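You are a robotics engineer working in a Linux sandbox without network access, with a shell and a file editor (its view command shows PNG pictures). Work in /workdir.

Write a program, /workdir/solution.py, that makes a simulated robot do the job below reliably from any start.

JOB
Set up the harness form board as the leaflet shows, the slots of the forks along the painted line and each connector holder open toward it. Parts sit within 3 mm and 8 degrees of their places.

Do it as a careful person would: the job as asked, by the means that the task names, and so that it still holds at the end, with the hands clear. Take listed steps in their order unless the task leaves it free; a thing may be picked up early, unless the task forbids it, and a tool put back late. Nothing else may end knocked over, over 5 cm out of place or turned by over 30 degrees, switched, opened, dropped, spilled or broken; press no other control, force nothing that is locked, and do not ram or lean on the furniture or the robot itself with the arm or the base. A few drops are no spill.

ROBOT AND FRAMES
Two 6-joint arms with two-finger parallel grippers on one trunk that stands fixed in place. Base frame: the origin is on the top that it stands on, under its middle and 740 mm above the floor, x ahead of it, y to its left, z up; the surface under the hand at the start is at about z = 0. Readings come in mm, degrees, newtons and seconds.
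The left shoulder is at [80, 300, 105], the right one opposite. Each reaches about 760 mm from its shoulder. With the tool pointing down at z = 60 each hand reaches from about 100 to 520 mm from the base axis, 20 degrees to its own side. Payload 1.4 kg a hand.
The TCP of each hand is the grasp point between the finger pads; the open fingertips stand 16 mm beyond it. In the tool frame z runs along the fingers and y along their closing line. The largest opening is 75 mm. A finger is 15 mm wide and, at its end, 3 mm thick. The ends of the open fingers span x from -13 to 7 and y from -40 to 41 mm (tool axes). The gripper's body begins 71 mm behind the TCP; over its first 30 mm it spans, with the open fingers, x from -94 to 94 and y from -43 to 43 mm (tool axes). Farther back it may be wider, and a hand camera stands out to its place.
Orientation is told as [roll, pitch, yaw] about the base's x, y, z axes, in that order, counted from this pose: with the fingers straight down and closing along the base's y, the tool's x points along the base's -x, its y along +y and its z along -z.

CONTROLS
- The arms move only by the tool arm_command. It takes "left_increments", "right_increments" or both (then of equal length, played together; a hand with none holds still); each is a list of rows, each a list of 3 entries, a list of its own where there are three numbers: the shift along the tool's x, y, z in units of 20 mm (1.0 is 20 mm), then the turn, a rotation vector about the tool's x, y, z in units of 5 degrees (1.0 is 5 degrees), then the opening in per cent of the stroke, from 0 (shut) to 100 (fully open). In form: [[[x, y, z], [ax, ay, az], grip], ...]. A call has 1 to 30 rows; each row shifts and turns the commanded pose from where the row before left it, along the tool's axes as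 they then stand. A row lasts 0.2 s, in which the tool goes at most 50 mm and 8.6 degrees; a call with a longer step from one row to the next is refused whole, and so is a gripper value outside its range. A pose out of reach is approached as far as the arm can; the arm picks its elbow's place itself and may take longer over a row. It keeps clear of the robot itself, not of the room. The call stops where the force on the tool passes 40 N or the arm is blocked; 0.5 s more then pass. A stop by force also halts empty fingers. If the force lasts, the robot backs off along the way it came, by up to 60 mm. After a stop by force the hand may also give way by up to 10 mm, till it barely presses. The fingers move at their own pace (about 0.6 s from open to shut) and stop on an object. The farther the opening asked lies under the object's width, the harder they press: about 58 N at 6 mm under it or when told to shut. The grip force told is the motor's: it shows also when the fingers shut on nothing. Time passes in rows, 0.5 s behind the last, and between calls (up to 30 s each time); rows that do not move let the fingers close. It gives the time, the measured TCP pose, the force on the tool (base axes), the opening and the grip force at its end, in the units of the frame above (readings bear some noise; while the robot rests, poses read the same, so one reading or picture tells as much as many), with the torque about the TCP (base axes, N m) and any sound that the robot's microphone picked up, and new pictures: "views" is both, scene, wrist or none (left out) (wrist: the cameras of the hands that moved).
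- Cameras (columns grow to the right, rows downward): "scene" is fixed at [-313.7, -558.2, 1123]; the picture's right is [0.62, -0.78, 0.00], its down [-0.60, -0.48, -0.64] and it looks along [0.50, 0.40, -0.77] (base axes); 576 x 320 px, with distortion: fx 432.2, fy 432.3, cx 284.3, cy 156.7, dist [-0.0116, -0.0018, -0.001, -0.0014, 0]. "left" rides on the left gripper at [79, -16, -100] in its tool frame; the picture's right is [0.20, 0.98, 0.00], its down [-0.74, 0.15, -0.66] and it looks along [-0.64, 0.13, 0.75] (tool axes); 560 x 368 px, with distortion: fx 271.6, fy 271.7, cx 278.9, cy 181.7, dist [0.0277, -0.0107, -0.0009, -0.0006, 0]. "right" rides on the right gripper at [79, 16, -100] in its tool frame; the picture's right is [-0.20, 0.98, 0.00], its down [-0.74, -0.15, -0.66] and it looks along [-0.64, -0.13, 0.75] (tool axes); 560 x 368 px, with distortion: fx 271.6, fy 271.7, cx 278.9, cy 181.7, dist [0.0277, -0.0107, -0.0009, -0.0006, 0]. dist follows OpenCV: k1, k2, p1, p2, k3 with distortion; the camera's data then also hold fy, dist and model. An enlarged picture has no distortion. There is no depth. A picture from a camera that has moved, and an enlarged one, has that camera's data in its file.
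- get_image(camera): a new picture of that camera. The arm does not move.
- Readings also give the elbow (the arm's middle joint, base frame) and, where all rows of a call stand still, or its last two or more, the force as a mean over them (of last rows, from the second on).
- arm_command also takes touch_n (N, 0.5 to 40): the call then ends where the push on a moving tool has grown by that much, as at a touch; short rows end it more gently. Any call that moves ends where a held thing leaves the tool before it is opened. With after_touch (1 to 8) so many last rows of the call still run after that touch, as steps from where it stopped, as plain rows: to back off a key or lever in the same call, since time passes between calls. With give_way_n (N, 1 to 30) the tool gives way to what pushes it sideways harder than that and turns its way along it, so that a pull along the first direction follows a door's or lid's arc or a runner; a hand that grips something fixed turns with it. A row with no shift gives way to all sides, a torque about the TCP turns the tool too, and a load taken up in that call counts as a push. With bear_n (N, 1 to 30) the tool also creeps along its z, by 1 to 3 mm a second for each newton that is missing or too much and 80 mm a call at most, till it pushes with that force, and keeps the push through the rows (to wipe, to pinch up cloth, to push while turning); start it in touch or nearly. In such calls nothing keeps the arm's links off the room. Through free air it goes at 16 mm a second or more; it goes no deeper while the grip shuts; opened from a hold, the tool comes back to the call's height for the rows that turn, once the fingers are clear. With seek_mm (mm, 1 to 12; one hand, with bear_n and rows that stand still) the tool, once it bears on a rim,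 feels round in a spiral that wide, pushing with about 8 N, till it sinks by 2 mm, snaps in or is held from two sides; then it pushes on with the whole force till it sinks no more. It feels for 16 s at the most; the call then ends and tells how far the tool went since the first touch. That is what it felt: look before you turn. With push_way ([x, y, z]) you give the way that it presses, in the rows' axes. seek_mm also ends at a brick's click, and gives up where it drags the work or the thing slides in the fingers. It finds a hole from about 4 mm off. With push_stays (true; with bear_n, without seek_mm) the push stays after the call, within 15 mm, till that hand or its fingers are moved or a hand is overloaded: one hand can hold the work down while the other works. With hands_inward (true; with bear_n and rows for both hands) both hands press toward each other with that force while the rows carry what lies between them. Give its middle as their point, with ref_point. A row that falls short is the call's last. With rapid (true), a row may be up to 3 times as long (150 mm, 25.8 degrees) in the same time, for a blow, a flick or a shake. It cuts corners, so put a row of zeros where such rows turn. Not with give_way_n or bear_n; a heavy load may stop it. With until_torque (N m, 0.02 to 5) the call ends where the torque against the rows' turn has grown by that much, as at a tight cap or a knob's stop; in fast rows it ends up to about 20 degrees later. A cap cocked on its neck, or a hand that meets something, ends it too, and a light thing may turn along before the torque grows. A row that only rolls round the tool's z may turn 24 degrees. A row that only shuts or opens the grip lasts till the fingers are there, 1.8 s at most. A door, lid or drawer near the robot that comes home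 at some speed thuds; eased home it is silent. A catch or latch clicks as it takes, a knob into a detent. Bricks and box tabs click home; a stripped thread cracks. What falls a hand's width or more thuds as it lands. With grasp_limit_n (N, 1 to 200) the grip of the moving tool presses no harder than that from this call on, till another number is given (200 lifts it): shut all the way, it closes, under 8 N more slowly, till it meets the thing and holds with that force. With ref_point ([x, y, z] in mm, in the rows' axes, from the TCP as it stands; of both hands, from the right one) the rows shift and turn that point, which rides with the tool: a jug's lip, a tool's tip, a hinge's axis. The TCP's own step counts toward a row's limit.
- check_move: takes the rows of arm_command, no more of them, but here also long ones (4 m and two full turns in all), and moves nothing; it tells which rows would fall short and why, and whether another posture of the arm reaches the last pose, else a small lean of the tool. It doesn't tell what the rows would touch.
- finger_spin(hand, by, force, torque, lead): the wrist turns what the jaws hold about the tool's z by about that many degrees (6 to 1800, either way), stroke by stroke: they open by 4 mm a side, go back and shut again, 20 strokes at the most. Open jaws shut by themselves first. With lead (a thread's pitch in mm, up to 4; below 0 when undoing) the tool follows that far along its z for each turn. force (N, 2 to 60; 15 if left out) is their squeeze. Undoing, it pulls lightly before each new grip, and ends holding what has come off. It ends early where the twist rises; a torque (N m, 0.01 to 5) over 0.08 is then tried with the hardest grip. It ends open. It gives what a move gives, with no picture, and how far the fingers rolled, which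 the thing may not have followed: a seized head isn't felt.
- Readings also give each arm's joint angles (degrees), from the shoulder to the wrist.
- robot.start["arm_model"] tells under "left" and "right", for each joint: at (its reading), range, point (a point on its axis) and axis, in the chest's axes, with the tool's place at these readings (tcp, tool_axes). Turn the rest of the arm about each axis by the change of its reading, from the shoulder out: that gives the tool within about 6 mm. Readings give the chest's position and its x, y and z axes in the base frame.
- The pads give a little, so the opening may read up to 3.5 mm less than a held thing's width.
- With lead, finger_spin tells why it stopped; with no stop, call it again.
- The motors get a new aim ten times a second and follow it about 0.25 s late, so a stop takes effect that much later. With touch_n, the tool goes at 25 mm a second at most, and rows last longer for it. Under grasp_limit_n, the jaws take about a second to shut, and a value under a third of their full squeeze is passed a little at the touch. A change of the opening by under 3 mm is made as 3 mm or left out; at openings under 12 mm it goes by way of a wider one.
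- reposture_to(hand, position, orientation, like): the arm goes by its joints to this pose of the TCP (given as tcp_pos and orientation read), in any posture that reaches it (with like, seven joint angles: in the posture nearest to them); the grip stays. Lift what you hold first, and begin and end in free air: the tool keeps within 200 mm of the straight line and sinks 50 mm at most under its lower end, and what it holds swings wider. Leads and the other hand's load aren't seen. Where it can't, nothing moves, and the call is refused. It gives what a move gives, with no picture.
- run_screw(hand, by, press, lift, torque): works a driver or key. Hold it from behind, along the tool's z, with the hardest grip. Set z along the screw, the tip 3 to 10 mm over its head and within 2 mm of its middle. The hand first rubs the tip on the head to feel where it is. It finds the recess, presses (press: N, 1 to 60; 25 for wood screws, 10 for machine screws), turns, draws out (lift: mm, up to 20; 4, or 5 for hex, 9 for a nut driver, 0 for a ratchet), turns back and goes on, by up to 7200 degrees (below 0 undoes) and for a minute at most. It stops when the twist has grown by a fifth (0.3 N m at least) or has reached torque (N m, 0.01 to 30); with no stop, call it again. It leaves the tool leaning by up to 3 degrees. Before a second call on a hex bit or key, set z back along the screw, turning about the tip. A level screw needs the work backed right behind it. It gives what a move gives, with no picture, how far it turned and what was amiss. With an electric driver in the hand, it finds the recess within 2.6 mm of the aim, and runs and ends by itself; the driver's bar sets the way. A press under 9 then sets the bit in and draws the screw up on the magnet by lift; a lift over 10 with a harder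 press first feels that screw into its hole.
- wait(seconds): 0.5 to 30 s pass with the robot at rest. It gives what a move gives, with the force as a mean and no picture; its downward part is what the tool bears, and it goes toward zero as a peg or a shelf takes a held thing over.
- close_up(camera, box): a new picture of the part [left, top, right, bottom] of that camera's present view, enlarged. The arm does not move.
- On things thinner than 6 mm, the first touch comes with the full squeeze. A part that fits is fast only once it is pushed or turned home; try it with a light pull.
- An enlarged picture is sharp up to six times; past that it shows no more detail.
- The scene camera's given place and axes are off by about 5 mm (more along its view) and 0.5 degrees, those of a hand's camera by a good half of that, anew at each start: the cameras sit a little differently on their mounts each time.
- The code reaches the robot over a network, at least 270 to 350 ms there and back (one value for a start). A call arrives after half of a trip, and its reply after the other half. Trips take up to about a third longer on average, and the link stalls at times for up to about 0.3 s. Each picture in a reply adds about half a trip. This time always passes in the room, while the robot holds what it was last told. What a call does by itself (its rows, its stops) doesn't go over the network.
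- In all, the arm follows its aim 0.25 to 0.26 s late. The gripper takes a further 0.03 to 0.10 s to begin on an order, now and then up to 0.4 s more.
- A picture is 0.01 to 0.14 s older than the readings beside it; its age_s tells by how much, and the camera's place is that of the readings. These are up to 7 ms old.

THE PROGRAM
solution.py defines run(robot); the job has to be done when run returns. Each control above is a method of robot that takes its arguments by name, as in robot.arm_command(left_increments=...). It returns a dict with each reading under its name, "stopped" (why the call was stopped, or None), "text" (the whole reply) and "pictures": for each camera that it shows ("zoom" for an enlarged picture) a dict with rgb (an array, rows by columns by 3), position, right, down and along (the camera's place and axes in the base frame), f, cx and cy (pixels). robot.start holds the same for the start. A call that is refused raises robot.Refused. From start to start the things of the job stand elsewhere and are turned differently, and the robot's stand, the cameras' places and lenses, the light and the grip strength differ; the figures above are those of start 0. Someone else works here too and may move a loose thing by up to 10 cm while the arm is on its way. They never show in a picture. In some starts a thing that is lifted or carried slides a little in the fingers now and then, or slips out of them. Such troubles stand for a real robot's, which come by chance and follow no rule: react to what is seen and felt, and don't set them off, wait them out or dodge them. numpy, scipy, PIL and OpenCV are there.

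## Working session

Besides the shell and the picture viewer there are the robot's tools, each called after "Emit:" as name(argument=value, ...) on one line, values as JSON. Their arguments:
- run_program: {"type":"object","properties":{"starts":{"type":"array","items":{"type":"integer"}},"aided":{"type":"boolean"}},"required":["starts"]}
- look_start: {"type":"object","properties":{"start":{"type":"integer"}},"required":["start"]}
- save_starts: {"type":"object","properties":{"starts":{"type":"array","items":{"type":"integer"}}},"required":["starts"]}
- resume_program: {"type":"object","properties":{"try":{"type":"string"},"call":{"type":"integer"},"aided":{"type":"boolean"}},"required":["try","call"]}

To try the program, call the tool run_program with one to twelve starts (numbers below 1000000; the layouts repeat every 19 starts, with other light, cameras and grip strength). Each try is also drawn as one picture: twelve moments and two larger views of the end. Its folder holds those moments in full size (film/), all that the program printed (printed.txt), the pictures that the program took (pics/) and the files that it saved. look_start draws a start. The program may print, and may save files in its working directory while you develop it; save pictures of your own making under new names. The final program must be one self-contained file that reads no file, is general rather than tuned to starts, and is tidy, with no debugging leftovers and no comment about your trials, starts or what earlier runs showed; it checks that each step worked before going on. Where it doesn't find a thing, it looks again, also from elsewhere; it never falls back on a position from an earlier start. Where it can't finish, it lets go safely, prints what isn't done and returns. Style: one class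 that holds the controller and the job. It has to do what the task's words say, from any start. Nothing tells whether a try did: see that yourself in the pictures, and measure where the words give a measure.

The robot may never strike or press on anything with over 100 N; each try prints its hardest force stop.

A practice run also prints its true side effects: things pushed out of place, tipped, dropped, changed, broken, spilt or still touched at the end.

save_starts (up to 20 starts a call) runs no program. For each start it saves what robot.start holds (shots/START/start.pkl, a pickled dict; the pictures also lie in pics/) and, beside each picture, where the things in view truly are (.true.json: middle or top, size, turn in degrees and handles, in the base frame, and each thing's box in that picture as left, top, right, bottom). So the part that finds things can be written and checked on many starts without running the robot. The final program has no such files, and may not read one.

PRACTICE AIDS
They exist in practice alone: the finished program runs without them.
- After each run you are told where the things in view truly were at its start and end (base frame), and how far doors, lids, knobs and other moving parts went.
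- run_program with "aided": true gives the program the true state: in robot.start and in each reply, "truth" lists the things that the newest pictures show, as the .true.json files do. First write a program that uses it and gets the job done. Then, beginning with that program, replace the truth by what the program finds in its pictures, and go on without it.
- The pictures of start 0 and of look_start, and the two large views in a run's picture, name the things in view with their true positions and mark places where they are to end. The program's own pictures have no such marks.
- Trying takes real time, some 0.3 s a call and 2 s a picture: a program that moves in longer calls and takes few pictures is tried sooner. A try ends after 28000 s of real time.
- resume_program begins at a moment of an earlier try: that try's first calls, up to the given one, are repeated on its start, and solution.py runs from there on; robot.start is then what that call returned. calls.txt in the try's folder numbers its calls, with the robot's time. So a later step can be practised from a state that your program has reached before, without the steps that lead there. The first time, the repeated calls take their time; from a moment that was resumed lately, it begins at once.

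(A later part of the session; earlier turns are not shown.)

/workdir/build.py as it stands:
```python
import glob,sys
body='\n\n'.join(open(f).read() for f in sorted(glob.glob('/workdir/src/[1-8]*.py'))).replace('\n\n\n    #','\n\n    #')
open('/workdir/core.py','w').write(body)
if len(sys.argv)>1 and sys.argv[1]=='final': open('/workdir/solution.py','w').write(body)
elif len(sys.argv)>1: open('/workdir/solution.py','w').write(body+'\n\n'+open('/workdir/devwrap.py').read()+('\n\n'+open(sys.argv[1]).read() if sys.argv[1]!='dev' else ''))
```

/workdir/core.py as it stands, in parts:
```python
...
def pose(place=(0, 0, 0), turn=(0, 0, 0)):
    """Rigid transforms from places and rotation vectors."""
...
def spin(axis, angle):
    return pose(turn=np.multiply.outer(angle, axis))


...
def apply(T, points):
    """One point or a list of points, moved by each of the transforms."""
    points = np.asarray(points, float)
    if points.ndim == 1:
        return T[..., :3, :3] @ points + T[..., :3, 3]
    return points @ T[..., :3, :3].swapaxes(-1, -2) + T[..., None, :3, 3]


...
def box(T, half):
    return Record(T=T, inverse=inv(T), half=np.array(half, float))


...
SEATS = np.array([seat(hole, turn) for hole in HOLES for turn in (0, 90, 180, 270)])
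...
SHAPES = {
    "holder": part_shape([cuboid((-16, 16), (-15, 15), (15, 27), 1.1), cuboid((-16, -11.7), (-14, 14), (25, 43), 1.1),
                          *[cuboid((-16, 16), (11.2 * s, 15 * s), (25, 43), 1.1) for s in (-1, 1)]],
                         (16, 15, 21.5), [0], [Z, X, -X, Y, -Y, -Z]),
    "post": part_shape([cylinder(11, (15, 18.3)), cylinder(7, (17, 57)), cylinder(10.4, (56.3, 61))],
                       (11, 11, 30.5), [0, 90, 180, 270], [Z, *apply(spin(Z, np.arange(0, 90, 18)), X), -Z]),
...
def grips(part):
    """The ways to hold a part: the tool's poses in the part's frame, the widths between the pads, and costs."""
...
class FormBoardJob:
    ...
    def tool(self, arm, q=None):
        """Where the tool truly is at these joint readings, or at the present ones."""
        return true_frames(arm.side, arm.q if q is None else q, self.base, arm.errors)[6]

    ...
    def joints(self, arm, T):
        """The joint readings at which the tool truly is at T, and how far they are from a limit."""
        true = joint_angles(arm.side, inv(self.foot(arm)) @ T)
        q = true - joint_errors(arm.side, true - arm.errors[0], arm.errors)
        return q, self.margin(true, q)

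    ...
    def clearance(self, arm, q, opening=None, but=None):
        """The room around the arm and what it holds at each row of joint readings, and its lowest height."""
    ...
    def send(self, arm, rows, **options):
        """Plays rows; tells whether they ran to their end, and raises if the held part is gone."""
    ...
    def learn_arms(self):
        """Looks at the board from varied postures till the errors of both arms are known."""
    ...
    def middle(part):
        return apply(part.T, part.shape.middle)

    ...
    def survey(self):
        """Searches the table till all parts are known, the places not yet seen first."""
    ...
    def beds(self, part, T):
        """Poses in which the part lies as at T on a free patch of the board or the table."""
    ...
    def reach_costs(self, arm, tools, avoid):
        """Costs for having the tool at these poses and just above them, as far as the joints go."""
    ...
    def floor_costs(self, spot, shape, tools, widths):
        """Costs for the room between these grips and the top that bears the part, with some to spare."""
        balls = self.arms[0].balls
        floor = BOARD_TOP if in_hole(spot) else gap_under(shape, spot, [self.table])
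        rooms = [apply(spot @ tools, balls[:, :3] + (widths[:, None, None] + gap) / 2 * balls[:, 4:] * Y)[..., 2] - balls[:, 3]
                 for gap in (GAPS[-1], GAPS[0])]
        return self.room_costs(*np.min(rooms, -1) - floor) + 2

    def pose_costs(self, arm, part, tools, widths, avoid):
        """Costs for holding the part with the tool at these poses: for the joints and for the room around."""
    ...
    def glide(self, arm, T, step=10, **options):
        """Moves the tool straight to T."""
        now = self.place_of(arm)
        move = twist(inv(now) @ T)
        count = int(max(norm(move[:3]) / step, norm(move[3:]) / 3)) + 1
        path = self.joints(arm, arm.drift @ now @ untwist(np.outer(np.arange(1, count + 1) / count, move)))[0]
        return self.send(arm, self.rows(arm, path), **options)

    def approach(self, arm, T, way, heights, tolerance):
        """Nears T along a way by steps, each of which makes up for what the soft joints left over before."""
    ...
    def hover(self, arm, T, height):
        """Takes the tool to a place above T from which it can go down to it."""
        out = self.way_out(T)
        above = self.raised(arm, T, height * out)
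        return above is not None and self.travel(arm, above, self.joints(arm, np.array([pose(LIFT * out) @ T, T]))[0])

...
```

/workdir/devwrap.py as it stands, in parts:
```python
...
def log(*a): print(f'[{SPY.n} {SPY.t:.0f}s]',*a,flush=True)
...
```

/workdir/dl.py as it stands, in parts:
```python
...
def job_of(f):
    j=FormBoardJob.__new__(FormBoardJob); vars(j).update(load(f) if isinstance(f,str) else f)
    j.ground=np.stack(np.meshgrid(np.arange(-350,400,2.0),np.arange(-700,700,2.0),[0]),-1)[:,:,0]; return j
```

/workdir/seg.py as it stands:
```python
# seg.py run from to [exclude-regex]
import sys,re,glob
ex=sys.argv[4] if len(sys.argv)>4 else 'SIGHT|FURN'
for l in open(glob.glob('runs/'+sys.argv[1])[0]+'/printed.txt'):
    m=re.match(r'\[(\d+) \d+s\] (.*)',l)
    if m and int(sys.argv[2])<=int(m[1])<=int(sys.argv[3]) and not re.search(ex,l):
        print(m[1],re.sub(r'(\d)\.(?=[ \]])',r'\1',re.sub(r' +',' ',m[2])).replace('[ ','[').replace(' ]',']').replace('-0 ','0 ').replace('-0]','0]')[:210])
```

```bash
cd /workdir && python rep.py '016*' 1; python seg.py '016*' 0 500 'SIGHT|FURN|glide|BLOB' | head -150
```

```text
016_start4 noway i*4 
 73:bla in 
 102:gre-NONE 
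 102:red in 
 128:red-NONE 
 128:yel in 
 155:yel in 
 183:yel in 
 213:blu(11.1s) in 
 246:blu in 
 272:blu in 
 298:blu_ bed 
 323:blu_ bed 
 346:blu_ noway bed 
 371:blu_ in 
 400:blu in i*2 
 441:gre-NONE 
 441:red-NONE i*2 
 457:gre-NONE 
 457:red-NONE i*2 «Not done: 1 green holder(s) not set» «Not done: 1 red holder(s) not set» «calls 477 pics 158 sim 724s real 580s (robot 481s)»
22 ID green at [46.1 -212.6 17.3] tilt 89.5 yaw -53.6 up [-0.02 1 0.01] | err [-0.2 1.7 2.3] dtilt -0.5 doubt 0.23 lead 0.16 [0.01 0.9 0.15] dist 475 0.3s
26 ID black at [-142.5 -175.6 21.4] tilt 0.3 yaw 70.4 | err [0.5 0.7 -0.6] dtilt 0.3 dyaw 0.4 doubt 0.18 lead 0.25 [0 0.95 0.31] dist 419 0.4s
37 NOWAY right [74 -49 125 73 105 22] [70 12 81 77 119 107] (array([36.9, 60]), array([160.02, 156.11]))
42 ID blue at [79.9 -408.2 30.1] tilt 0.3 yaw -17.1 | err [0.8 1 -0.9] dtilt 0.3 dyaw 0.9 doubt 0.16 lead 0.25 [0 0.99 0.37] dist 267 0.3s
49 ID red at [-24.7 231.5 15.5] tilt 89.3 yaw 164.2 up [0 1 0.01] | err [-2.3 -1.4 0.5] dtilt -0.7 doubt 0.14 lead 0.25 [0 1 0.35] dist 397 0.3s
49 INSPECT [-230 49 21] 0
53 ID blue at [-231.6 47.9 31.4] tilt 0.2 yaw -126.9 | err [-1.3 -1.6 0.4] dtilt 0.2 dyaw 1.1 doubt 0.36 lead 0.25 [0.02 0.94 0.56] dist 253 0.2s
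53 INSPECT [-2 -395 22] 0
57 ID yellow at [191.5 -229.7 32.3] tilt 0.4 yaw 1.9 | err [2 3.1 1.3] dtilt 0.4 dyaw -0.1 doubt 0.28 lead 0.05 [0 0.82 0.21] dist 376 0.3s
58 ID blue at [3.5 -401.7 30.8] tilt 0.5 yaw -167.9 | err [3.2 2.4 -0.2] dtilt 0.5 dyaw 1.1 doubt 0.20 lead 0.25 [0 0.95 0.33] dist 244 0.2s
61 INSPECT [209 403 20] 0
67 ID yellow at [146 345.1 31.8] tilt 3.0 yaw -57.6 | err [-3.7 0 0.8] dtilt 3.0 dyaw -0.6 doubt 0.21 lead 0.09 [0 0.92 0.26] dist 200 0.3s
68 ID blue at [174.3 304.2 8.3] tilt 89.6 yaw 120.4 up [1 0.01 0.01] | err [-2.3 -0.4 0.3] dtilt -0.4 doubt 0.12 lead 0.25 [0.01 0.97 0.08] dist 208 0.2s
69 ID blue at [173.1 306.5 10] tilt 89.8 yaw -101.4 up [1 -0.02 0] | err [-3.5 1.8 2] dtilt -0.2 doubt 0.21 lead 0.25 [0.03 0.96 0.08] dist 220 0.2s
69 INSPECT [-109 290 23] 0
73 ID yellow at [-110.9 283.6 31] tilt 2.2 yaw -12.9 | err [-2 0 0] dtilt 2.2 dyaw -0.9 doubt 0.20 lead 0.04 [0 0.9 0.22] dist 247 0.4s
73 NEXT black 0.1s ('black at [-142.3 -176 21.3] tilt 0.0 yaw 70.4 | err [0.7 0.3 -0.7] dtilt 0.0 dyaw 0.4', array([-70., -156]))
73 PLAN black 0.1s 38 ['right lean 0 close 0 tip [0 0 22] -> [-70 -156 5] up']
79 ID black at [-143.1 -177 22.5] tilt 1.0 yaw 70.8 | err [-0.1 -0.7 0.5] dtilt 1.0 dyaw 0.8 doubt 0.07 lead 0.25 [0 1 0.14] dist 189 0.3s
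79 PLAN black 0.1s 33 ['right lean 0 close 0 tip [0 0 22] -> [-70 -156 5] up']
85 FINGERS 0 -> 29.2 55.8 F [2.1 2.2 0]
86 TAKE None ['right']
90 HELD black change [0.4 0.2 0.4 0 0.4 0.1] doubt 0.41 lead 0.25 [0.08 0.98 0.2] 0.1s black at [-72.4 -153.8 58.1] tilt 0.4 yaw 90.1 | err [-0.7 -0.8 0.1] dtilt 0.4 dyaw 0.1
94 PRESS (7,) {'rows': 7} -> 7.7 moved [-0.54 0.08 -14.71] [0.1 0 -0.1] F [-0.7 0.3 1.7]
95 PRESS (20,) {} -> 3.6 moved [-0.65 -0.43 -4.06] [-0.2 -0.2 0.1] F [0.7 2.1 22.1]
97 HELD black change [-0.3 0 0.1 0.1 0.8 0] doubt 0.37 lead 0.25 [0.05 0.94 0.19] 0.1s black at [-70.3 -156.2 26.5] tilt 1.0 yaw 90.2 | err [-0.4 -0.1 -0.5] dtilt -0.0 dyaw 0.2
97 INSERT True ['right']
98 FINGERS 50.0 -> 50.2 0.1 F [-1.6 1.4 2.8]
100 RELEASE None []
102 ID black at [-70.3 -156.4 27] tilt 1.4 yaw 90.2 | err [-0.4 -0.3 0] dtilt 1.4 dyaw 0.2 doubt 0.28 lead 0.25 [0.05 0.98 0.13] dist 186 0.3s
102 NEXT green 0.5s None
102 NEXT red 1.0s ('yellow at [-110.6 282.5 30.2] tilt 0.0 yaw -12.9 | err [-1.7 -1.1 -0.8] dtilt 0.0 dyaw -0.9', array([70., -156]))
102 PLAN yellow 0.2s 54 ['right lean -45 close 120 tip [-4 7 50] -> [70 -156 5] up']
106 ID yellow at [-112 279.7 27.2] tilt 1.6 yaw -13.2 | err [-3.1 -3.8 -3.8] dtilt 1.6 dyaw -1.2 doubt 0.21 lead 0.04 [0 0.98 0.23] dist 167 0.3s
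106 PLAN yellow 0.3s 50 ['right lean -45 close 120 tip [-4 7 50] -> [70 -156 5] up']
112 FINGERS 0 -> 19.3 56.1 F [1.7 2.5 1.3]
113 TAKE None ['right']
117 HELD yellow change [-2.3 6.2 -3.7 1.3 -0.5 1.3] doubt 0.52 lead 0.25 [0 0.73 0.41] 0.3s yellow at [75.8 -155 61.7] tilt 1.3 yaw -88.4 | err [2.5 2.6 -3.3] dtilt 0.3 dyaw 0.6
121 PRESS (7,) {'rows': 7} -> 4.0 moved [2.71 0.46 -18.74] [0.3 -0.9 -0.1] F [0.4 -0.5 2.6]
123 HELD yellow change [0 0.2 1 0.8 0.1 -0.5] doubt 0.30 lead 0.25 [0 0.89 0.42] 0.1s yellow at [71.9 -154.6 35.9] tilt 1.7 yaw -90.5 | err [1.6 1.8 -1.1] dtilt 0.7 dyaw 0.5
123 INSERT True ['right']
124 FINGERS 40.8 -> 40.4 0.0 F [1.5 -0.9 0.9]
126 RELEASE None []
128 ID yellow at [71.8 -155.2 34.2] tilt 3.1 yaw 0.1 | err [1.5 1.3 -1.8] dtilt 3.1 dyaw 1.1 doubt 0.18 lead 0.23 [0 0.97 0.35] dist 168 0.3s
128 NEXT red 0.7s None
128 NEXT yellow 3.3s ('yellow at [70 -156 35.5] tilt 0.0 yaw 0.0 | err [-0.3 0.4 -0.5] dtilt 0.0 dyaw 1.0', array([70., -78]))
128 PLAN yellow 0.2s 34 ['right lean -20 close 30 tip [3 2 48] -> [70 -78 5] up']
132 ID yellow at [70.5 -155.6 34.3] tilt 1.2 yaw -0.5 | err [0.2 0.8 -1.7] dtilt 1.2 dyaw 0.5 doubt 0.27 lead 0.01 [0 0.99 0.59] dist 192 0.3s
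132 PLAN yellow 0.2s 32 ['right lean -20 close 30 tip [3 2 48] -> [70 -78 5] up']
138 FINGERS 0 -> 19.8 55.7 F [-3 -0.1 -0.5]
139 TAKE None ['right']
143 HELD yellow change [1.6 0.3 -0.1 0.1 -1.2 0.5] doubt 0.22 lead 0.25 [0 0.93 0.31] 0.1s yellow at [68.7 -80 67.4] tilt 0.9 yaw 0.8 | err [-1.7 -0.7 0.4] dtilt -0.1 dyaw 0.8
148 PRESS (7,) {'rows': 7} -> 4.9 moved [-0.39 -0.43 -16.69] [0.1 -0.2 0] F [2.6 0.3 7.8]
150 HELD yellow change [0.6 0.3 -0.1 0.2 -0.8 0.7] doubt 0.21 lead 0.25 [0 0.99 0.44] 0.1s yellow at [69.5 -78 35.5] tilt 1.2 yaw 0.6 | err [-0.9 -0.6 -0.5] dtilt 0.2 dyaw 1.6
150 INSERT True ['right']
151 FINGERS 40.8 -> 40.8 0.1 F [-1.1 0.8 -0.2]
153 RELEASE None []
155 ID yellow at [69.8 -77.9 35.1] tilt 1.1 yaw -90.2 | err [-0.6 0.4 -0.9] dtilt 1.1 dyaw 0.8 doubt 0.30 lead 0.25 [0 1 0.69] dist 189 0.3s
155 NEXT yellow 1.8s ('yellow at [195.2 -229.2 31] tilt 0.0 yaw 1.9 | err [5.7 3.6 0] dtilt 0.0 dyaw -0.1', array([0., -78]))
155 PLAN yellow 0.2s 35 ['right lean -20 close 30 tip [3 2 48] -> [0 -78 5] up']
159 ID yellow at [188.5 -230.4 29.6] tilt 1.1 yaw 2.6 | err [-1 2.4 -1.4] dtilt 1.1 dyaw 0.6 doubt 0.25 lead 0.14 [0 1 0.62] dist 191 0.3s
159 PLAN yellow 0.2s 36 ['right lean -20 close 30 tip [3 2 48] -> [0 -78 5] up']
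165 FINGERS 0 -> 19.8 56.4 F [-6.7 0.3 -0.2]
166 TAKE None ['right']
170 HELD yellow change [0.9 -0.4 -0.3 -0.2 -1.1 -1.1] doubt 0.31 lead 0.25 [0 0.87 0.37] 0.1s yellow at [-1.8 -78 68.8] tilt 0.9 yaw -1.0 | err [-1.1 -0.4 -0.2] dtilt 0.9 dyaw 0.0
176 PRESS (7,) {'rows': 7} -> 4.4 moved [-0.9 0.21 -18.11] [0 -0.1 0.1] F [2.3 0.8 9.2]
178 HELD yellow change [0.4 0.4 0.1 0.4 -0.5 0.2] doubt 0.24 lead 0.25 [0 0.96 0.47] 0.1s yellow at [-0.3 -77.7 35.4] tilt 0.9 yaw 0.2 | err [-0.6 0 -0.6] dtilt -0.1 dyaw 0.2
178 INSERT True ['right']
179 FINGERS 40.8 -> 40.8 0.0 F [-1 -0.4 2]
181 RELEASE None []
183 ID yellow at [-0.8 -77.9 35.8] tilt 1.4 yaw 0.9 | err [-1.2 -0.2 -0.2] dtilt 1.4 dyaw 0.9 doubt 0.30 lead 0.25 [0.01 0.99 0.66] dist 189 0.3s
183 NEXT yellow 0.3s ('yellow at [147.5 343.2 30.2] tilt 0.0 yaw -57.6 | err [-2.2 -1.9 -0.8] dtilt 0.0 dyaw -0.6', array([-70., 78]))
183 PLAN yellow 0.3s 39 ['left lean -20 close 30 tip [3 2 48] -> [-70 78 5] up']
189 ID yellow at [146.2 343.2 30.9] tilt 1.5 yaw 122.0 | err [-3.5 -1.9 -0.1] dtilt 1.5 dyaw -1.0 doubt 0.19 lead 0.04 [0 0.95 0.34] dist 189 0.3s
189 PLAN yellow 0.3s 34 ['left lean -20 close -150 tip [-3 -2 48] -> [-70 78 5] up']
195 FINGERS 0 -> 19.9 56.3 F [-4.7 -0.1 -0.5]
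196 TAKE None ['left']
200 HELD yellow change [0.2 -0.1 0 -0.2 -0.1 1.1] doubt 0.26 lead 0.25 [0.01 0.84 0.19] 0.1s yellow at [-69.7 74.3 66.8] tilt 0.2 yaw 91.2 | err [-0.9 -0.9 -1.2] dtilt 0.2 dyaw 0.2
206 PRESS (7,) {'rows': 7} -> 3.6 moved [-0.5 -0.37 -18.33] [-0.2 0 -0.1] F [1.8 -2.1 7]
208 HELD yellow change [-0.4 -0.2 0.2 -0.7 1 0.5] doubt 0.17 lead 0.25 [0 0.96 0.25] 0.1s yellow at [-69.9 78.3 34.9] tilt 1.5 yaw 90.6 | err [-1.3 -0.8 -1.1] dtilt 1.5 dyaw 0.6
208 INSERT True ['left']
209 FINGERS 40.8 -> 40.9 0.1 F [-0.1 0.4 0.1]
211 RELEASE None []
213 ID yellow at [-70.2 78.7 35.6] tilt 1.5 yaw -90.0 | err [-1.7 -0.5 -0.4] dtilt 1.5 dyaw -0.0 doubt 0.20 lead 0.25 [0.01 0.96 0.31] dist 188 0.3s
213 NEXT blue 11.1s ('blue at [79.9 -408.2 30.2] tilt 0.0 yaw -17.1 | err [0.8 1 -0.8] dtilt 0.0 dyaw 0.9', array([-70., -78]))
213 PLAN blue 0.1s 47 ['right lean -30 close 0 tip [6 0 32] -> [-70 -78 5] up']
219 ID blue at [80.1 -407.7 30.6] tilt 0.1 yaw -18.2 | err [1 1.5 -0.4] dtilt 0.1 dyaw -0.2 doubt 0.30 lead 0.25 [0 0.98 0.68] dist 169 0.3s
219 PLAN blue 0.1s 34 ['right lean -10 close 0 tip [2 0 31] -> [-70 -78 5] up']
225 FINGERS 0 -> 25.3 56.2 F [-1.1 0.4 0.4]
226 TAKE None ['right']
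230 HELD blue change [-0.7 0.3 0.5 0.5 0.3 0] doubt 0.31 lead 0.25 [0 0.88 0.4] 0.0s blue at [-70.7 -79.6 70.1] tilt 0.4 yaw 90.0 | err [-0.8 -0.6 0.1] dtilt 0.4 dyaw 0.0
237 PRESS (7,) {'rows': 7} -> 11.5 moved [1.07 -0.16 -11.4] [0.1 -0.3 0] F [-0.8 1.4 2.2]
238 PRESS (6, 8) {} -> 7.2 moved [0.23 -0.11 -4.28] [-0.1 -0.3 -5.4] F [3 0.4 5.1]
239 PRESS (20,) {} -> 5.6 moved [-0.78 0.15 -1.58] [0.1 -0.1 0.3] F [2.1 0.3 19.3]
241 HELD blue change [0.2 -0.2 -0.1 -0.1 -0.1 -0.1] doubt 0.45 lead 0.25 [0 0.77 0.52] 0.0s blue at [-70.2 -78.4 36.8] tilt 0.8 yaw 84.8 | err [-0.4 -1.4 0.8] dtilt -0.2 dyaw -0.2
241 INSERT True ['right']
242 FINGERS 46.0 -> 46.2 0.0 F [-1.4 0.1 1.1]
244 RELEASE None []
246 ID blue at [-69.2 -76.5 33.5] tilt 0.7 yaw -95.0 | err [-0.5 0.5 -2.5] dtilt 0.7 dyaw -1.0 doubt 0.37 lead 0.25 [0 0.91 0.68] dist 182 0.2s
246 NEXT blue 1.7s ('blue at [-231.2 49 30.2] tilt 0.0 yaw -126.9 | err [-0.9 -0.5 -0.8] dtilt 0.0 dyaw 1.1', array([-70., 0]))
246 PLAN blue 0.2s 34 ['right lean -5 close 180 tip [-1 0 31] -> [-70 0 5] up']
250 ID blue at [-231.1 48.5 30.5] tilt 0.4 yaw -128.3 | err [-0.8 -1 -0.5] dtilt 0.4 dyaw -0.3 doubt 0.29 lead 0.25 [0.01 1 0.67] dist 187 0.2s
250 PLAN blue 0.2s 33 ['right lean -5 close 180 tip [-1 0 31] -> [-70 0 5] up']
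256 FINGERS 0 -> 25.2 56.4 F [0.4 -3.3 -0.4]
257 TAKE None ['right']
261 HELD blue change [0.9 0.1 0.1 0.1 -0.5 0] doubt 0.39 lead 0.25 [0.01 0.84 0.47] 0.0s blue at [-66.9 -1.4 68] tilt 0.8 yaw -90.5 | err [-1.2 -1.3 0] dtilt -0.2 dyaw -0.5
264 PRESS (7,) {'rows': 7} -> 9.7 moved [0.37 -0.75 -13.83] [-0.1 -0.1 0.1] F [-0.4 0.3 2.3]
265 PRESS (20,) {} -> 4.2 moved [-0.37 -1.19 -5.51] [0.3 -0.3 0] F [1.4 2.2 22.3]
267 HELD blue change [-0.2 0.1 0.1 0.1 0.3 0] doubt 0.41 lead 0.25 [0.01 0.86 0.61] 0.0s blue at [-70.4 -0.6 36] tilt 1.0 yaw -89.9 | err [-0.7 -0.7 0] dtilt 0.0 dyaw -0.9
267 INSERT True ['right']
268 FINGERS 46.0 -> 46.2 0.0 F [-1.6 -1.8 1]
270 RELEASE None []
272 ID blue at [-69.9 0.3 34.6] tilt 0.4 yaw -90.5 | err [-0.3 0.2 -1.4] dtilt 0.4 dyaw -0.5 doubt 0.28 lead 0.25 [0 1 0.65] dist 185 0.2s
272 NEXT blue 0.8s ('blue at [4.2 -402.4 30.2] tilt 0.0 yaw -167.9 | err [3.9 1.7 -0.8] dtilt 0.0 dyaw 1.1', array([0., 78]))
272 PLAN blue 0.1s 34 ['right lean -10 close 180 tip [-2 0 31] -> [0 78 5] up']
276 ID blue at [2.1 -402.5 30.4] tilt 0.5 yaw -168.7 | err [1.8 1.6 -0.6] dtilt 0.5 dyaw 0.3 doubt 0.39 lead 0.25 [0.02 0.95 0.69] dist 184 0.2s
276 PLAN blue 0.1s 33 ['right lean -5 close 180 tip [-1 0 31] -> [0 78 5] up']
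282 FINGERS 0 -> 25.1 56.1 F [-4.8 2.4 0.9]
283 TAKE None ['right']
287 HELD blue change [1.4 0.1 1.3 0 -0.6 0] doubt 0.27 lead 0.25 [0 0.94 0.43] 0.0s blue at [-3.3 77.6 68] tilt 0.5 yaw -89.7 | err [-1.8 -0.1 0] dtilt 0.5 dyaw 0.3
291 PRESS (7,) {'rows': 7} -> 5.1 moved [-0.74 0.24 -16.21] [0.3 -0.2 0.1] F [3.1 6.3 8.4]
293 HELD blue change [-0.2 0 0 0 0.3 -0.1] doubt 0.36 lead 0.25 [0 0.88 0.56] 0.0s blue at [-0.1 77.1 35.8] tilt 0.7 yaw -90.1 | err [-1.5 -0.3 -0.2] dtilt -0.3 dyaw -0.1
293 INSERT True ['right']
294 FINGERS 46.0 -> 46.0 0.1 F [-0.4 -0.5 0.1]
296 RELEASE None []
298 ID blue at [0.3 78.1 35.3] tilt 0.3 yaw -90.7 | err [-1.2 -0.4 -0.7] dtilt 0.3 dyaw -0.7 doubt 0.30 lead 0.25 [0 0.97 0.65] dist 184 0.2s
298 NEXT blue 0.5s ('blue at [175 303.9 7.9] tilt 90.0 yaw -11.8 up [1 0 0] | err [-1.6 -0.8 -0.1] dtilt 0.0', array([0., 0]))
298 PLAN blue 0.5s 140 ['left lean -110 close 180 tip [-1 0 29] -> [-179 150 8] bed', 'right lean 45 close 0 tip [-1 0 41] -> [0 0 5] up']
304 ID blue at [174.3 303.9 6.5] tilt 89.8 yaw -103.7 up [1 -0.01 0] | err [-2.3 -0.7 -1.5] dtilt -0.2 doubt 0.36 lead 0.25 [0.01 0.8 0.27] dist 179 0.2s
304 PLAN blue 0.2s 136 ['left lean -110 close 180 tip [-1 0 29] -> [41 147 28] bed', 'right lean 45 close 0 tip [-1 0 41] -> [0 0 5] up']
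310 FINGERS 0 -> 25.1 56.1 F [1.3 1.1 2.5]
311 TAKE None ['left']
315 HELD blue change [-0.9 0 -0.8 -0.1 -0.3 0] doubt 0.24 lead 0.25 [0 0.95 0.39] 0.0s blue at [54.1 121.4 61.1] tilt 90.2 yaw -26.4 up [1 0 0] | err [-1.7 0.7 0.1] dtilt 0.2
318 PRESS (3,) {'rows': 6} -> 27.7 moved [-0.17 0.33 -5.01] [0 0 0] F [2.8 -1.8 8.5]
318 LOWER True ['left']
319 FINGERS 46.0 -> 46.0 0.0 F [2.9 -1.4 1.3]
321 RELEASE None []
323 ID blue at [56.6 119.2 27.3] tilt 90.1 yaw -145.4 up [1 -0.01 0] | err [-1.2 -0.4 -0.7] dtilt 0.1 doubt 0.28 lead 0.25 [0 0.82 0.22] dist 177 0.2s
323 NEXT blue 0.5s ('blue at [56.2 119.6 27.9] tilt 90.0 yaw -55.4 up [1 0 0] | err [-1.5 0 -0.1] dtilt 0.0', array([0., 0]))
323 PLAN blue 0.5s 128 ['left lean -95 close 180 tip [-1 0 28] -> [-164 66 8] bed', 'right lean 45 close 0 tip [-1 0 41] -> [0 0 5] up']
327 ID blue at [56.2 119.5 27.8] tilt 90.4 yaw -123.0 up [1 -0.01 -0.01] | err [-1.6 -0.1 -0.2] dtilt 0.4 doubt 0.30 lead 0.25 [0 0.81 0.28] dist 186 0.2s
327 PLAN blue 0.5s 129 ['left lean -100 close 180 tip [-1 0 28] -> [-193 -26 8] bed', 'right lean 45 close 0 tip [-1 0 41] -> [0 0 5] up']
333 FINGERS 0 -> 25.2 55.6 F [0.7 -0.6 0]
334 TAKE None ['left']
338 HELD blue change [0.2 0 -0.8 0 0.3 0] doubt 0.23 lead 0.25 [0 0.96 0.46] 0.0s blue at [-218.1 -37.7 39.4] tilt 90.2 yaw 167.1 up [1 0 0] | err [-1.4 -1.5 1.4] dtilt -0.8
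341 PRESS (3,) {'rows': 6} -> 8.1 moved [0.18 -0.68 -2.78] [-0.2 0 0] F [-0.7 4.5 1]
341 LOWER True ['left']
342 FINGERS 46.0 -> 46.2 0.0 F [0.7 0.8 0]
344 RELEASE None []
346 ID blue at [-220.8 -39.8 8.9] tilt 90.1 yaw 120.7 up [1 -0.02 0] | err [-2 -1.7 0.9] dtilt 0.1 doubt 0.41 lead 0.25 [0.02 0.78 0.26] dist 183 0.2s
```

```bash
cd /workdir && cat dl.py; ls runs/016_start4 | grep -v -E '^(raw|id|held)_' ; python seg.py '016*' 346 500 'SIGHT|FURN|glide|BLOB' | head -60
```

```text
from core import *
import pickle,gzip,glob,lib,time,sys
np.set_printoptions(suppress=True,linewidth=220,precision=2)
def load(f): return pickle.load(gzip.open(f))
def fat(d):
    v=Record(**d); v.rgb=cv2.imdecode(d['rgb'],1).astype(np.float32); v.tints=tints(v.rgb); return v
def draw(v,colour=None,T=None,g=.7,col=(255,255,255),im=None):
    im=(255*(v.rgb/255)**g).astype(np.uint8) if im is None else im
    if T is not None:
        p,n=outline(v,SHAPES[KINDS[colour]].pieces,inv(v.T)@T,.7)
        for u,ok in zip(pixels(v,p),visible(v,p)): cv2.circle(im,tuple((u*16).astype(int)),16,col if ok else (255,0,255),-1,shift=4)
    return im
def text(im,s,y=24): cv2.putText(im,s,(4,y),0,.8,(0,0,0),4); cv2.putText(im,s,(4,y),0,.8,(255,255,255),2); return im
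def edge(im,m,col): cv2.drawContours(im,cv2.findContours(m.astype(np.uint8),cv2.RETR_LIST,cv2.CHAIN_APPROX_NONE)[0],-1,col); return im
def job_of(f):
    j=FormBoardJob.__new__(FormBoardJob); vars(j).update(load(f) if isinstance(f,str) else f)
    j.ground=np.stack(np.meshgrid(np.arange(-350,400,2.0),np.arange(-700,700,2.0),[0]),-1)[:,:,0]; return j
calls.txt
film
film.png
pics
printed.txt
solution.py
state_0477.pkz
346 ID blue at [-220.8 -39.8 8.9] tilt 90.1 yaw 120.7 up [1 -0.02 0] | err [-2 -1.7 0.9] dtilt 0.1 doubt 0.41 lead 0.25 [0.02 0.78 0.26] dist 183 0.2s
346 NEXT blue 1.4s ('blue at [-221.3 -40.2 7.9] tilt 90.0 yaw -149.5 up [1 0 0] | err [-2.5 -2 -0.1] dtilt 0.0', array([0., 0]))
346 PLAN blue 1.4s 164 ['left lean 90 close 0 tip [-2 0 28] -> [81 104 28] bed', 'left lean 45 close 0 tip [-1 0 41] -> [70 156 5] up', 'left lean -10 close 180 tip [-2 0 31] -> [0 0 5] up']
346 NOWAY left [85 30 76 70 81 -62] [78 27 82 72 90 111] (array([6.43, 40.89]), array([60.63, 61.36]))
346 PLAN blue 1.4s 162 ['left lean -100 close 180 tip [-1 0 28] -> [181 470 8] bed', 'left lean 45 close 0 tip [-1 0 41] -> [70 156 5] up', 'left lean -10 close 180 tip [-2 0 31] -> [0 0 5] up']
350 ID blue at [-220.2 -39.7 8.6] tilt 90.2 yaw 129.0 up [1 -0.02 0] | err [-1.3 -1.5 0.6] dtilt 0.2 doubt 0.41 lead 0.25 [0.02 0.79 0.27] dist 185 0.2s
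350 PLAN blue 0.9s 162 ['left lean -100 close 180 tip [-1 0 28] -> [181 470 8] bed', 'left lean 45 close 0 tip [-1 0 41] -> [70 156 5] up', 'left lean -10 close 180 tip [-2 0 31] -> [0 0 5] up']
357 FINGERS 0 -> 25.1 55.8 F [0.8 -2.1 2.1]
358 TAKE None ['left']
363 HELD blue change [-0.6 0 -1.4 0 0.1 0] doubt 0.24 lead 0.25 [0 0.98 0.49] 0.0s blue at [183.2 439.8 39.7] tilt 90.1 yaw -140.9 up [1 0 0] | err [-3.5 -0.5 0.7] dtilt 0.1
366 PRESS (3,) {'rows': 6} -> 8.5 moved [-0.21 -0.08 -7.39] [0 -0.1 0] F [-1.2 0.1 0.8]
366 LOWER True ['left']
367 FINGERS 46.0 -> 46.0 0.0 F [-2.6 -0.3 1.6]
369 RELEASE None []
371 ID blue at [180.4 440.2 8.5] tilt 90.4 yaw -163.7 up [1 -0.02 -0.01] | err [-3.3 0.8 0.5] dtilt 0.4 doubt 0.41 lead 0.25 [0.02 0.78 0.28] dist 185 0.2s
371 NEXT blue 0.2s ('blue at [180.4 439.9 7.9] tilt 90.0 yaw -73.8 up [1 0 0] | err [-3.2 0.4 -0.1] dtilt 0.0', array([0., 0]))
371 PLAN blue 0.2s 120 ['left lean 45 close 0 tip [-1 0 41] -> [0 0 5] up', 'right lean -5 close 180 tip [-1 0 31] -> [0 0 5] up']
376 ID blue at [180.5 439.9 8.8] tilt 90.6 yaw -57.8 up [1 0.01 -0.01] | err [-3.2 0.4 0.8] dtilt 0.6 doubt 0.37 lead 0.25 [0.01 0.89 0.49] dist 170 0.3s
376 PLAN blue 0.2s 116 ['left lean 45 close 0 tip [-1 0 41] -> [0 0 5] up', 'right lean -5 close 180 tip [-1 0 31] -> [0 0 5] up']
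382 FINGERS 0 -> 25.1 56.4 F [-4.9 0.2 0.2]
383 TAKE None ['left']
388 HELD blue change [1.7 0.2 0.8 0 -0.5 0] doubt 0.22 lead 0.25 [0.01 0.96 0.25] 0.0s blue at [1 -2.3 72.4] tilt 0.3 yaw -179.8 | err [-1.3 -0.6 0.4] dtilt 0.3 dyaw 0.2
393 PRESS (7,) {'rows': 7} -> 4.8 moved [0.37 -0.28 -16.7] [0.2 -0.6 0.1] F [-1.8 0.4 4.4]
395 HELD blue change [0 0 0.1 0 0 0] doubt 0.47 lead 0.25 [0.02 0.7 0.24] 0.2s blue at [0 -0.5 35.8] tilt 0.7 yaw 179.9 | err [-1.4 0.1 -0.2] dtilt -0.3 dyaw -0.1
395 INSERT True ['left']
396 FINGERS 46.0 -> 46.0 0.0 F [-1.3 -0.9 0.4]
398 RELEASE None []
400 ID blue at [0.1 -0.2 35.1] tilt 0.3 yaw -179.9 | err [-1.3 -0.6 -0.9] dtilt 0.3 dyaw 0.1 doubt 0.45 lead 0.25 [0 0.76 0.52] dist 203 0.3s
400 NEXT blue 0.2s ('blue at [0 0 35.5] tilt 0.0 yaw 0.0 | err [-1.4 -0.4 -0.5] dtilt 0.0 dyaw 0.0', array([0., 0]))
400 PLAN blue 0.2s 38 ['left lean -10 close 0 tip [2 0 31] -> [0 0 5] up']
404 ID blue at [0 -0.3 35.6] tilt 0.2 yaw 0.5 | err [-1.5 -0.7 -0.4] dtilt 0.2 dyaw 0.5 doubt 0.29 lead 0.25 [0.01 1 0.65] dist 184 0.3s
404 PLAN blue 0.2s 34 ['left lean -10 close 0 tip [2 0 31] -> [0 0 5] up']
410 FINGERS 0 -> 25.1 56.0 F [-7 6.1 0.8]
411 TAKE None ['left']
415 HELD blue change [-1.3 0.2 -0.1 0 0.6 0.1] doubt 0.43 lead 0.25 [0 0.86 0.68] 0.1s blue at [1.4 3.1 65.4] tilt 1.0 yaw -89.9 | err [-1.2 -0.3 0.4] dtilt 0.0 dyaw 0.1
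418 PRESS (7,) {'rows': 7} -> 5.0 moved [0.16 -0.08 -18.59] [0 0 -0.1] F [5 -6.5 6.8]
420 HELD blue change [0.3 0.1 -0.1 0.1 -0.2 0.1] doubt 0.41 lead 0.25 [0.01 0.87 0.63] 0.0s blue at [0.3 -0.1 35.5] tilt 0.1 yaw -90.1 | err [-1.1 -0.5 -0.5] dtilt 0.1 dyaw -0.1
420 INSERT True ['left']
421 FINGERS 46.0 -> 46.0 0.0 F [-0.1 -0.5 0.4]
423 RELEASE None []
425 ID blue at [0.4 -0.3 35.3] tilt 0.6 yaw -88.7 | err [-1 -0.6 -0.7] dtilt 0.6 dyaw 2.3 doubt 0.15 lead 0.25 [0.01 1 0.32] dist 183 0.3s
425 INSPECT [-70 -156 26] 0
431 ID blue at [-70.3 -78.3 35.9] tilt 0.1 yaw -92.9 | err [-1.6 -1.2 -0.1] dtilt 0.1 dyaw 1.1 doubt 0.29 lead 0.25 [0.01 0.99 0.6] dist 223 0.3s
432 ID yellow at [-1 -78 35.4] tilt 2.5 yaw 0.7 | err [-1.3 -0.3 -0.6] dtilt 2.5 dyaw 0.7 doubt 0.21 lead 0.25 [0 0.98 0.45] dist 276 0.3s
433 ID blue at [-0.4 -0.8 35.8] tilt 0.1 yaw 90.1 | err [-1.8 -1.1 -0.2] dtilt 0.1 dyaw 1.1 doubt 0.34 lead 0.25 [0.01 1 0.75] dist 305 0.2s
434 ID yellow at [69.3 -78 35.3] tilt 2.9 yaw -89.7 | err [-1.1 0.4 -0.7] dtilt 2.9 dyaw 1.3 doubt 0.20 lead 0.24 [0 1 0.48] dist 336 0.3s
435 ID black at [-70.6 -156.4 27] tilt 0.9 yaw 90.3 | err [-0.8 -0.3 0] dtilt 0.9 dyaw 0.3 doubt 0.34 lead 0.25 [0.06 0.97 0.2] dist 219 0.3s
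435 INSPECT [-70 0 36] 0
439 ID blue at [-0.3 77.4 35.8] tilt 0.0 yaw -89.1 | err [-1.8 -1.1 -0.2] dtilt 0.0 dyaw 0.9 doubt 0.33 lead 0.25 [0.01 0.99 0.7] dist 302 0.2s
440 ID yellow at [-70.2 77.7 35.5] tilt 2.1 yaw 89.4 | err [-1.7 -1.4 -0.5] dtilt 2.1 dyaw -0.6 doubt 0.25 lead 0.24 [0 1 0.61] dist 257 0.3s
441 ID blue at [-67.8 0.8 32.4] tilt 1.2 yaw -90.3 | err [1.9 0.7 -3.6] dtilt 1.2 dyaw -0.3 doubt 0.35 lead 0.25 [0 0.86 0.5] dist 223 0.2s
441 INSPECT None []
441 NEXT green 0.5s None
441 NEXT red 0.7s None
441 INSPECT [-70 -156 26] 0
445 ID blue at [-69.6 -77.9 35.1] tilt 0.4 yaw -93.2 | err [-0.8 -0.9 -0.9] dtilt 0.4 dyaw 0.8 doubt 0.25 lead 0.25 [0.01 0.97 0.44] dist 226 0.2s
446 ID blue at [-68.7 0.8 34.3] tilt 0.6 yaw -90.3 | err [1 0.7 -1.7] dtilt 0.6 dyaw -0.3 doubt 0.32 lead 0.25 [0.02 0.96 0.48] dist 259 0.2s
447 ID yellow at [-1.1 -78 35.5] tilt 2.5 yaw -0.5 | err [-1.5 -0.3 -0.5] dtilt 2.5 dyaw -0.5 doubt 0.25 lead 0.24 [0.01 0.93 0.37] dist 282 0.3s
448 ID yellow at [-70.2 77.5 35.4] tilt 2.8 yaw 0.3 | err [-1.7 -1.7 -0.6] dtilt 2.8 dyaw 0.3 doubt 0.21 lead 0.24 [0 1 0.5] dist 309 0.3s
449 ID yellow at [69.5 -78 35.2] tilt 3.2 yaw -0.1 | err [-0.9 0.3 -0.8] dtilt 3.2 dyaw 0.9 doubt 0.19 lead 0.24 [0 1 0.45] dist 343 0.3s
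```

```bash
cd /workdir && python seg.py '015_start4' 0 5000 'SIGHT|FURN|glide|BLOB' | grep -E 'PLAN (green|red)' | cut -c1-200 | head -40
cat > t10.py <<'E'
from dl import *
j=job_of('runs/016_start4/state_0477.pkz')
for p in j.parts:
    if p.colour in('green','red'):
        p.shape=SHAPES['holder']
        tools,w,gc=grips(p)
        for arm in j.arms:
            rc=j.reach_costs(arm,p.T@tools,[]); pc=j.pose_costs(arm,p,p.T@tools,w,[])
            ok=np.isfinite(pc)
            lean=np.degrees(np.arctan2(tools[:,2,0],-tools[:,2,2])).round(); close=np.degrees(np.arctan2(-tools[:,0,1],tools[:,1,1])).round()
            print(p.colour,arm.name,j.middle(p),np.isfinite(rc).sum(),sorted(set(zip(close[ok].tolist(),lean[ok].tolist()))))
        fl=j.floor_costs(SEATS[0],p.shape,tools,w); ok=np.isfinite(fl)&(abs(abs(close)-90)<1); print('seat',sorted(set(lean[ok].tolist())))
        b=j.beds(p,p.T); fl=j.floor_costs(b[0],p.shape,tools,w); ok=np.isfinite(fl); print('bed',len(b),sorted(set(zip(close[ok].tolist(),lean[ok].tolist()))))
E
python t10.py
```

```text
123 PLAN green 1.5s 132 ['right lean 50 close 90 tip [0 -1 26] -> [-70 0 5] up', 'right lean 0 close 0 tip [0 0 22] -> [70 -156 5] up']
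127 PLAN green 1.4s 132 ['right lean 50 close 90 tip [0 -1 26] -> [-70 0 5] up', 'right lean -5 close 0 tip [1 0 22] -> [70 -156 5] up']
136 PLAN green 1.3s 105 ['right lean 50 close 90 tip [0 -1 26] -> [-70 0 5] up', 'right lean 0 close 0 tip [0 0 22] -> [70 -156 5] up']
141 PLAN green 1.1s 83 ['right lean 28 close 90 tip [0 4 31] -> [-70 78 5] up', 'right lean 0 close 0 tip [0 0 22] -> [70 -156 5] up']
145 PLAN green 0.7s 80 ['right lean 28 close 90 tip [0 4 31] -> [-70 78 5] up', 'right lean 0 close 0 tip [0 0 22] -> [70 -156 5] up']
154 PLAN green 0.9s 81 ['right lean 28 close 90 tip [0 4 31] -> [-70 0 5] up', 'right lean 0 close 0 tip [0 0 22] -> [70 -156 5] up']
158 PLAN green 1.1s 82 ['right lean 30 close 90 tip [0 4 30] -> [-70 0 5] up', 'right lean 0 close 0 tip [0 0 22] -> [70 -156 5] up']
168 PLAN green 1.1s 84 ['right lean 33 close 90 tip [0 3 29] -> [-70 78 5] up', 'right lean 0 close 0 tip [0 0 22] -> [70 -156 5] up']
172 PLAN green 1.1s 83 ['right lean 34 close 89 tip [0 2 26] -> [-70 78 5] up', 'right lean 0 close 0 tip [0 0 22] -> [70 -156 5] up']
180 PLAN green 1.0s 86 ['right lean 33 close 89 tip [0 3 26] -> [0 -156 5] up', 'right lean 0 close 180 tip [0 0 22] -> [70 -156 5] up']
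185 PLAN green 0.6s 80 ['right lean 36 close 89 tip [0 2 26] -> [0 -156 5] up', 'right lean 0 close 180 tip [0 0 22] -> [70 -156 5] up']
191 PLAN green 0.0s None None
205 PLAN green 7.4s 164 ['right lean 85 close 90 tip [0 -5 27] -> [21 -40 35] bed', 'right lean 35 close 90 tip [0 -3 23] -> [-70 -78 5] up', 'right lean 0 close 180 tip [0 0 22] -> [70 -156 5] up']
209 PLAN green 7.9s 161 ['right lean 90 close 90 tip [0 -5 27] -> [21 -40 35] bed', 'right lean 35 close 90 tip [0 -3 23] -> [0 -78 5] up', 'right lean 0 close 180 tip [0 0 22] -> [70 -156 5] up']
217 PLAN green 4.4s 154 ['right lean 90 close 90 tip [0 -5 27] -> [-199 -440 15] bed', 'right lean -55 close -90 tip [0 -1 26] -> [0 -156 5] up', 'right lean 0 close 180 tip [0 0 22] -> [70 -156 5] up
221 PLAN green 6.6s 156 ['right lean 90 close 90 tip [0 -6 26] -> [55 -99 35] bed', 'right lean -50 close -90 tip [0 -4 24] -> [0 0 5] up', 'right lean 0 close 0 tip [0 0 22] -> [70 -156 5] up']
225 PLAN green 6.5s 148 ['right lean 90 close 90 tip [0 -6 26] -> [-34 40 35] bed', 'right lean -45 close -90 tip [0 -4 23] -> [70 -78 5] up', 'right lean 0 close 0 tip [0 0 22] -> [70 -156 5] up']
229 PLAN green 6.3s 151 ['right lean 91 close 90 tip [0 -7 26] -> [55 -99 35] bed', 'right lean -50 close -90 tip [0 -4 24] -> [0 -78 5] up', 'right lean 0 close 180 tip [0 0 22] -> [70 -156 5] up']
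233 PLAN green 6.9s 148 ['right lean 91 close 90 tip [0 -7 26] -> [-34 40 35] bed', 'right lean -45 close -90 tip [0 -4 23] -> [70 -78 5] up', 'right lean 0 close 0 tip [0 0 22] -> [70 -156 5] up']
237 PLAN green 6.1s 151 ['right lean 91 close 90 tip [0 -7 26] -> [55 -99 35] bed', 'right lean -50 close -90 tip [0 -4 24] -> [0 -78 5] up', 'right lean 0 close 180 tip [0 0 22] -> [70 -156 5] up']
241 PLAN green 6.4s 148 ['right lean 91 close 90 tip [0 -7 26] -> [-34 40 35] bed', 'right lean -45 close -90 tip [0 -4 23] -> [70 -78 5] up', 'right lean 0 close 0 tip [0 0 22] -> [70 -156 5] up']
245 PLAN green 6.1s 151 ['right lean 91 close 90 tip [0 -7 26] -> [55 -99 35] bed', 'right lean -50 close -90 tip [0 -4 24] -> [0 -78 5] up', 'right lean 0 close 180 tip [0 0 22] -> [70 -156 5] up']
249 PLAN green 6.5s 148 ['right lean 91 close 90 tip [0 -7 26] -> [-34 40 35] bed', 'right lean -45 close -90 tip [0 -4 23] -> [70 -78 5] up', 'right lean 0 close 0 tip [0 0 22] -> [70 -156 5] up']
253 PLAN green 6.0s 151 ['right lean 91 close 90 tip [0 -7 26] -> [55 -99 35] bed', 'right lean -50 close -90 tip [0 -4 24] -> [0 -78 5] up', 'right lean 0 close 180 tip [0 0 22] -> [70 -156 5] up']
257 PLAN green 6.7s 148 ['right lean 91 close 90 tip [0 -7 26] -> [-34 40 35] bed', 'right lean -45 close -90 tip [0 -4 23] -> [70 -78 5] up', 'right lean 0 close 0 tip [0 0 22] -> [70 -156 5] up']
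261 PLAN green 6.3s 151 ['right lean 91 close 90 tip [0 -7 26] -> [55 -99 35] bed', 'right lean -50 close -90 tip [0 -4 24] -> [0 -78 5] up', 'right lean 0 close 180 tip [0 0 22] -> [70 -156 5] up']
275 PLAN green 2.4s 110 ['right lean 45 close 90 tip [0 -4 23] -> [-70 0 5] up', 'right lean 0 close 0 tip [0 0 22] -> [70 -156 5] up']
279 PLAN green 2.0s 110 ['right lean 45 close 90 tip [0 -4 23] -> [-70 0 5] up', 'right lean -5 close 0 tip [1 0 22] -> [70 -156 5] up']
287 PLAN green 4.0s 160 ['right lean 45 close 90 tip [0 -4 23] -> [55 -99 35] bed', 'right lean -50 close -90 tip [0 -4 24] -> [0 -156 5] up', 'right lean -5 close 0 tip [1 0 22] -> [70 -156 5] up']
291 PLAN green 0.0s None None
305 PLAN green 2.4s 110 ['right lean 45 close 90 tip [0 -4 23] -> [-70 0 5] up', 'right lean 0 close 0 tip [0 0 22] -> [70 -156 5] up']
309 PLAN green 2.2s 112 ['right lean 45 close 90 tip [0 -4 23] -> [-70 0 5] up', 'right lean 0 close 0 tip [0 0 22] -> [70 -156 5] up']
316 PLAN green 0.0s None None
330 PLAN green 2.7s 118 ['right lean -55 close -90 tip [0 -1 26] -> [-70 -78 5] up', 'right lean 0 close 0 tip [0 0 22] -> [70 -156 5] up']
334 PLAN green 2.5s 116 ['right lean -55 close -90 tip [0 -1 26] -> [0 -156 5] up', 'right lean 0 close 180 tip [0 0 22] -> [70 -156 5] up']
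341 PLAN green 1.7s 95 ['right lean -55 close -90 tip [0 -1 26] -> [0 -156 5] up', 'right lean 0 close 180 tip [0 0 22] -> [70 -156 5] up']
345 PLAN green 2.3s 101 ['right lean -56 close -90 tip [0 -1 27] -> [0 -78 5] up', 'right lean 0 close 0 tip [0 0 22] -> [70 -156 5] up']
349 PLAN green 1.7s 97 ['right lean -56 close -90 tip [0 -2 27] -> [0 78 5] up', 'right lean -5 close 0 tip [1 0 22] -> [70 -156 5] up']
353 PLAN green 1.5s 101 ['right lean -56 close -90 tip [0 -2 27] -> [-70 -78 5] up', 'right lean 0 close 0 tip [0 0 22] -> [70 -156 5] up']
357 PLAN green 2.3s 100 ['right lean -56 close -90 tip [0 -2 27] -> [0 -78 5] up', 'right lean 0 close 0 tip [0 0 22] -> [70 -156 5] up']
green left [  46.44 -214.41   14.85] 0 []
green right [  46.44 -214.41   14.85] 102 [(90.0, 50.0), (90.0, 55.0), (90.0, 60.0), (90.0, 65.0), (90.0, 70.0), (90.0, 75.0), (90.0, 80.0), (90.0, 85.0)]
seat [-45.0, -40.0, -35.0, -30.0, -25.0, -20.0, -15.0, -10.0, -5.0, -0.0, 5.0, 10.0, 15.0, 20.0, 25.0, 30.0, 35.0]
bed 96 [(-90.0, -135.0), (-90.0, -130.0), (-90.0, -125.0), (-90.0, -120.0), (-90.0, -115.0), (-90.0, -110.0), (-90.0, -105.0), (-90.0, -100.0), (-90.0, -95.0), (-90.0, -90.0), (-90.0, -85.0), (-90.0, -80.0), (-90.0, -75.0), (-90.0, -70.0), (-90.0, -65.0), (-90.0, -60.0), (-90.0, -55.0), (-90.0, -50.0), (90.0, 45.0), (90.0, 50.0), (90.0, 55.0), (90.0, 60.0), (90.0, 65.0), (90.0, 70.0), (90.0, 75.0), (90.0, 80.0), (90.0, 85.0), (90.0, 90.0), (90.0, 95.0), (90.0, 100.0), (90.0, 105.0), (90.0, 110.0), (90.0, 115.0), (90.0, 120.0), (90.0, 125.0), (90.0, 130.0)]
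red left [-23.99 232.3   14.85] 247 [(-90.0, -115.0), (-90.0, -110.0), (-90.0, -105.0), (-90.0, -100.0), (-90.0, -95.0), (-90.0, -90.0), (-90.0, -85.0), (-90.0, -80.0), (-90.0, -75.0), (-90.0, -70.0), (-90.0, -65.0), (90.0, 50.0), (90.0, 55.0), (90.0, 60.0), (90.0, 65.0), (90.0, 70.0), (90.0, 75.0), (90.0, 80.0), (90.0, 85.0), (90.0, 90.0), (90.0, 95.0), (90.0, 100.0), (90.0, 105.0), (90.0, 110.0), (90.0, 115.0)]
red right [-23.99 232.3   14.85] 54 [(-90.0, -115.0), (-90.0, -110.0)]
seat [-45.0, -40.0, -35.0, -30.0, -25.0, -20.0, -15.0, -10.0, -5.0, -0.0, 5.0, 10.0, 15.0, 20.0, 25.0, 30.0, 35.0]
bed 96 [(-90.0, -135.0), (-90.0, -130.0), (-90.0, -125.0), (-90.0, -120.0), (-90.0, -115.0), (-90.0, -110.0), (-90.0, -105.0), (-90.0, -100.0), (-90.0, -95.0), (-90.0, -90.0), (-90.0, -85.0), (-90.0, -80.0), (-90.0, -75.0), (-90.0, -70.0), (-90.0, -65.0), (-90.0, -60.0), (-90.0, -55.0), (-90.0, -50.0), (90.0, 45.0), (90.0, 50.0), (90.0, 55.0), (90.0, 60.0), (90.0, 65.0), (90.0, 70.0), (90.0, 75.0), (90.0, 80.0), (90.0, 85.0), (90.0, 90.0), (90.0, 95.0), (90.0, 100.0), (90.0, 105.0), (90.0, 110.0), (90.0, 115.0), (90.0, 120.0), (90.0, 125.0), (90.0, 130.0)]
```

```bash
cd /workdir && cat > x3.py <<'E'
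def main(job):
    job.learn_arms(); job.survey()
    arm=job.arms[0]
    cand=np.array(list(product(range(-260,200,30),range(-100,480,30),range(0,360,20))),float)
    for lean,side,op in [(0,0,30),(55,0,30),(62,0,30),(72,0,30),(62,20,30),(62,-20,30),(0,0,30),(-42,0,30),(-48,0,30),(-56,0,30),(-48,0,55),(-48,0,14),(-48,15,30)]:
        arm.grip=op
        R=spin(Y,180)@spin(Y,-lean)@spin(X,side) if not side else spin(X,side)@spin(Y,180)@spin(Y,-lean)
        c=apply(R,arm.balls[:,:3]+op/2*arm.balls[:,4:]*Y); h=-(c[:,2]-arm.balls[:,3]).min()
        Ts=pose(np.c_[cand[:,:2],np.full(len(cand),h)],np.outer(cand[:,2],Z))@R
        q,m=job.joints(arm,Ts); m=np.minimum(m,job.joints(arm,pose(-20*Z)@Ts)[1]); m=np.minimum(m,job.joints(arm,pose(30*Z)@Ts)[1]); ok=m>6
        table=job.table; job.table=box(pose(-300*Z),(2000,2000,100))
        room=job.clearance(arm,job.joints(arm,pose(-15*Z)@Ts[ok])[0],op)[0]; job.table=table
        order=np.argsort(-np.minimum(room,25)+0.02*norm(q[ok]-arm.q,axis=1))
        for i in order[:6]:
            T=Ts[ok][i]
            if room[i]>10 and job.hover(arm,T,40):
                job.approach(arm,T,Z,(15,3),3)
                for f in (4,4,8):
                    down=-job.tool(arm)[2,:3]
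                    job.send(arm,[[[0,0,0],[0,0,0],100*op/75]]*8,bear_n=f,push_way=down.tolist())
                    now=job.tool(arm); c=apply(now,arm.balls[:,:3]+op/2*arm.balls[:,4:]*Y); low=c[:,2]-arm.balls[:,3]
                    log('ENV',lean,side,op,f,'down',(-now[2,:3]).round(3).tolist(),'tcp',now[:3,3].round(1),'model gap',low.min().round(1),arm.balls[low.argmin()],arm.force,room[i].round())
                job.glide(arm,pose(30*Z)@T)
                break
        else: log('ENV none',lean,side,room.max())
E
python build.py x3.py
```

```text
(no output)
```

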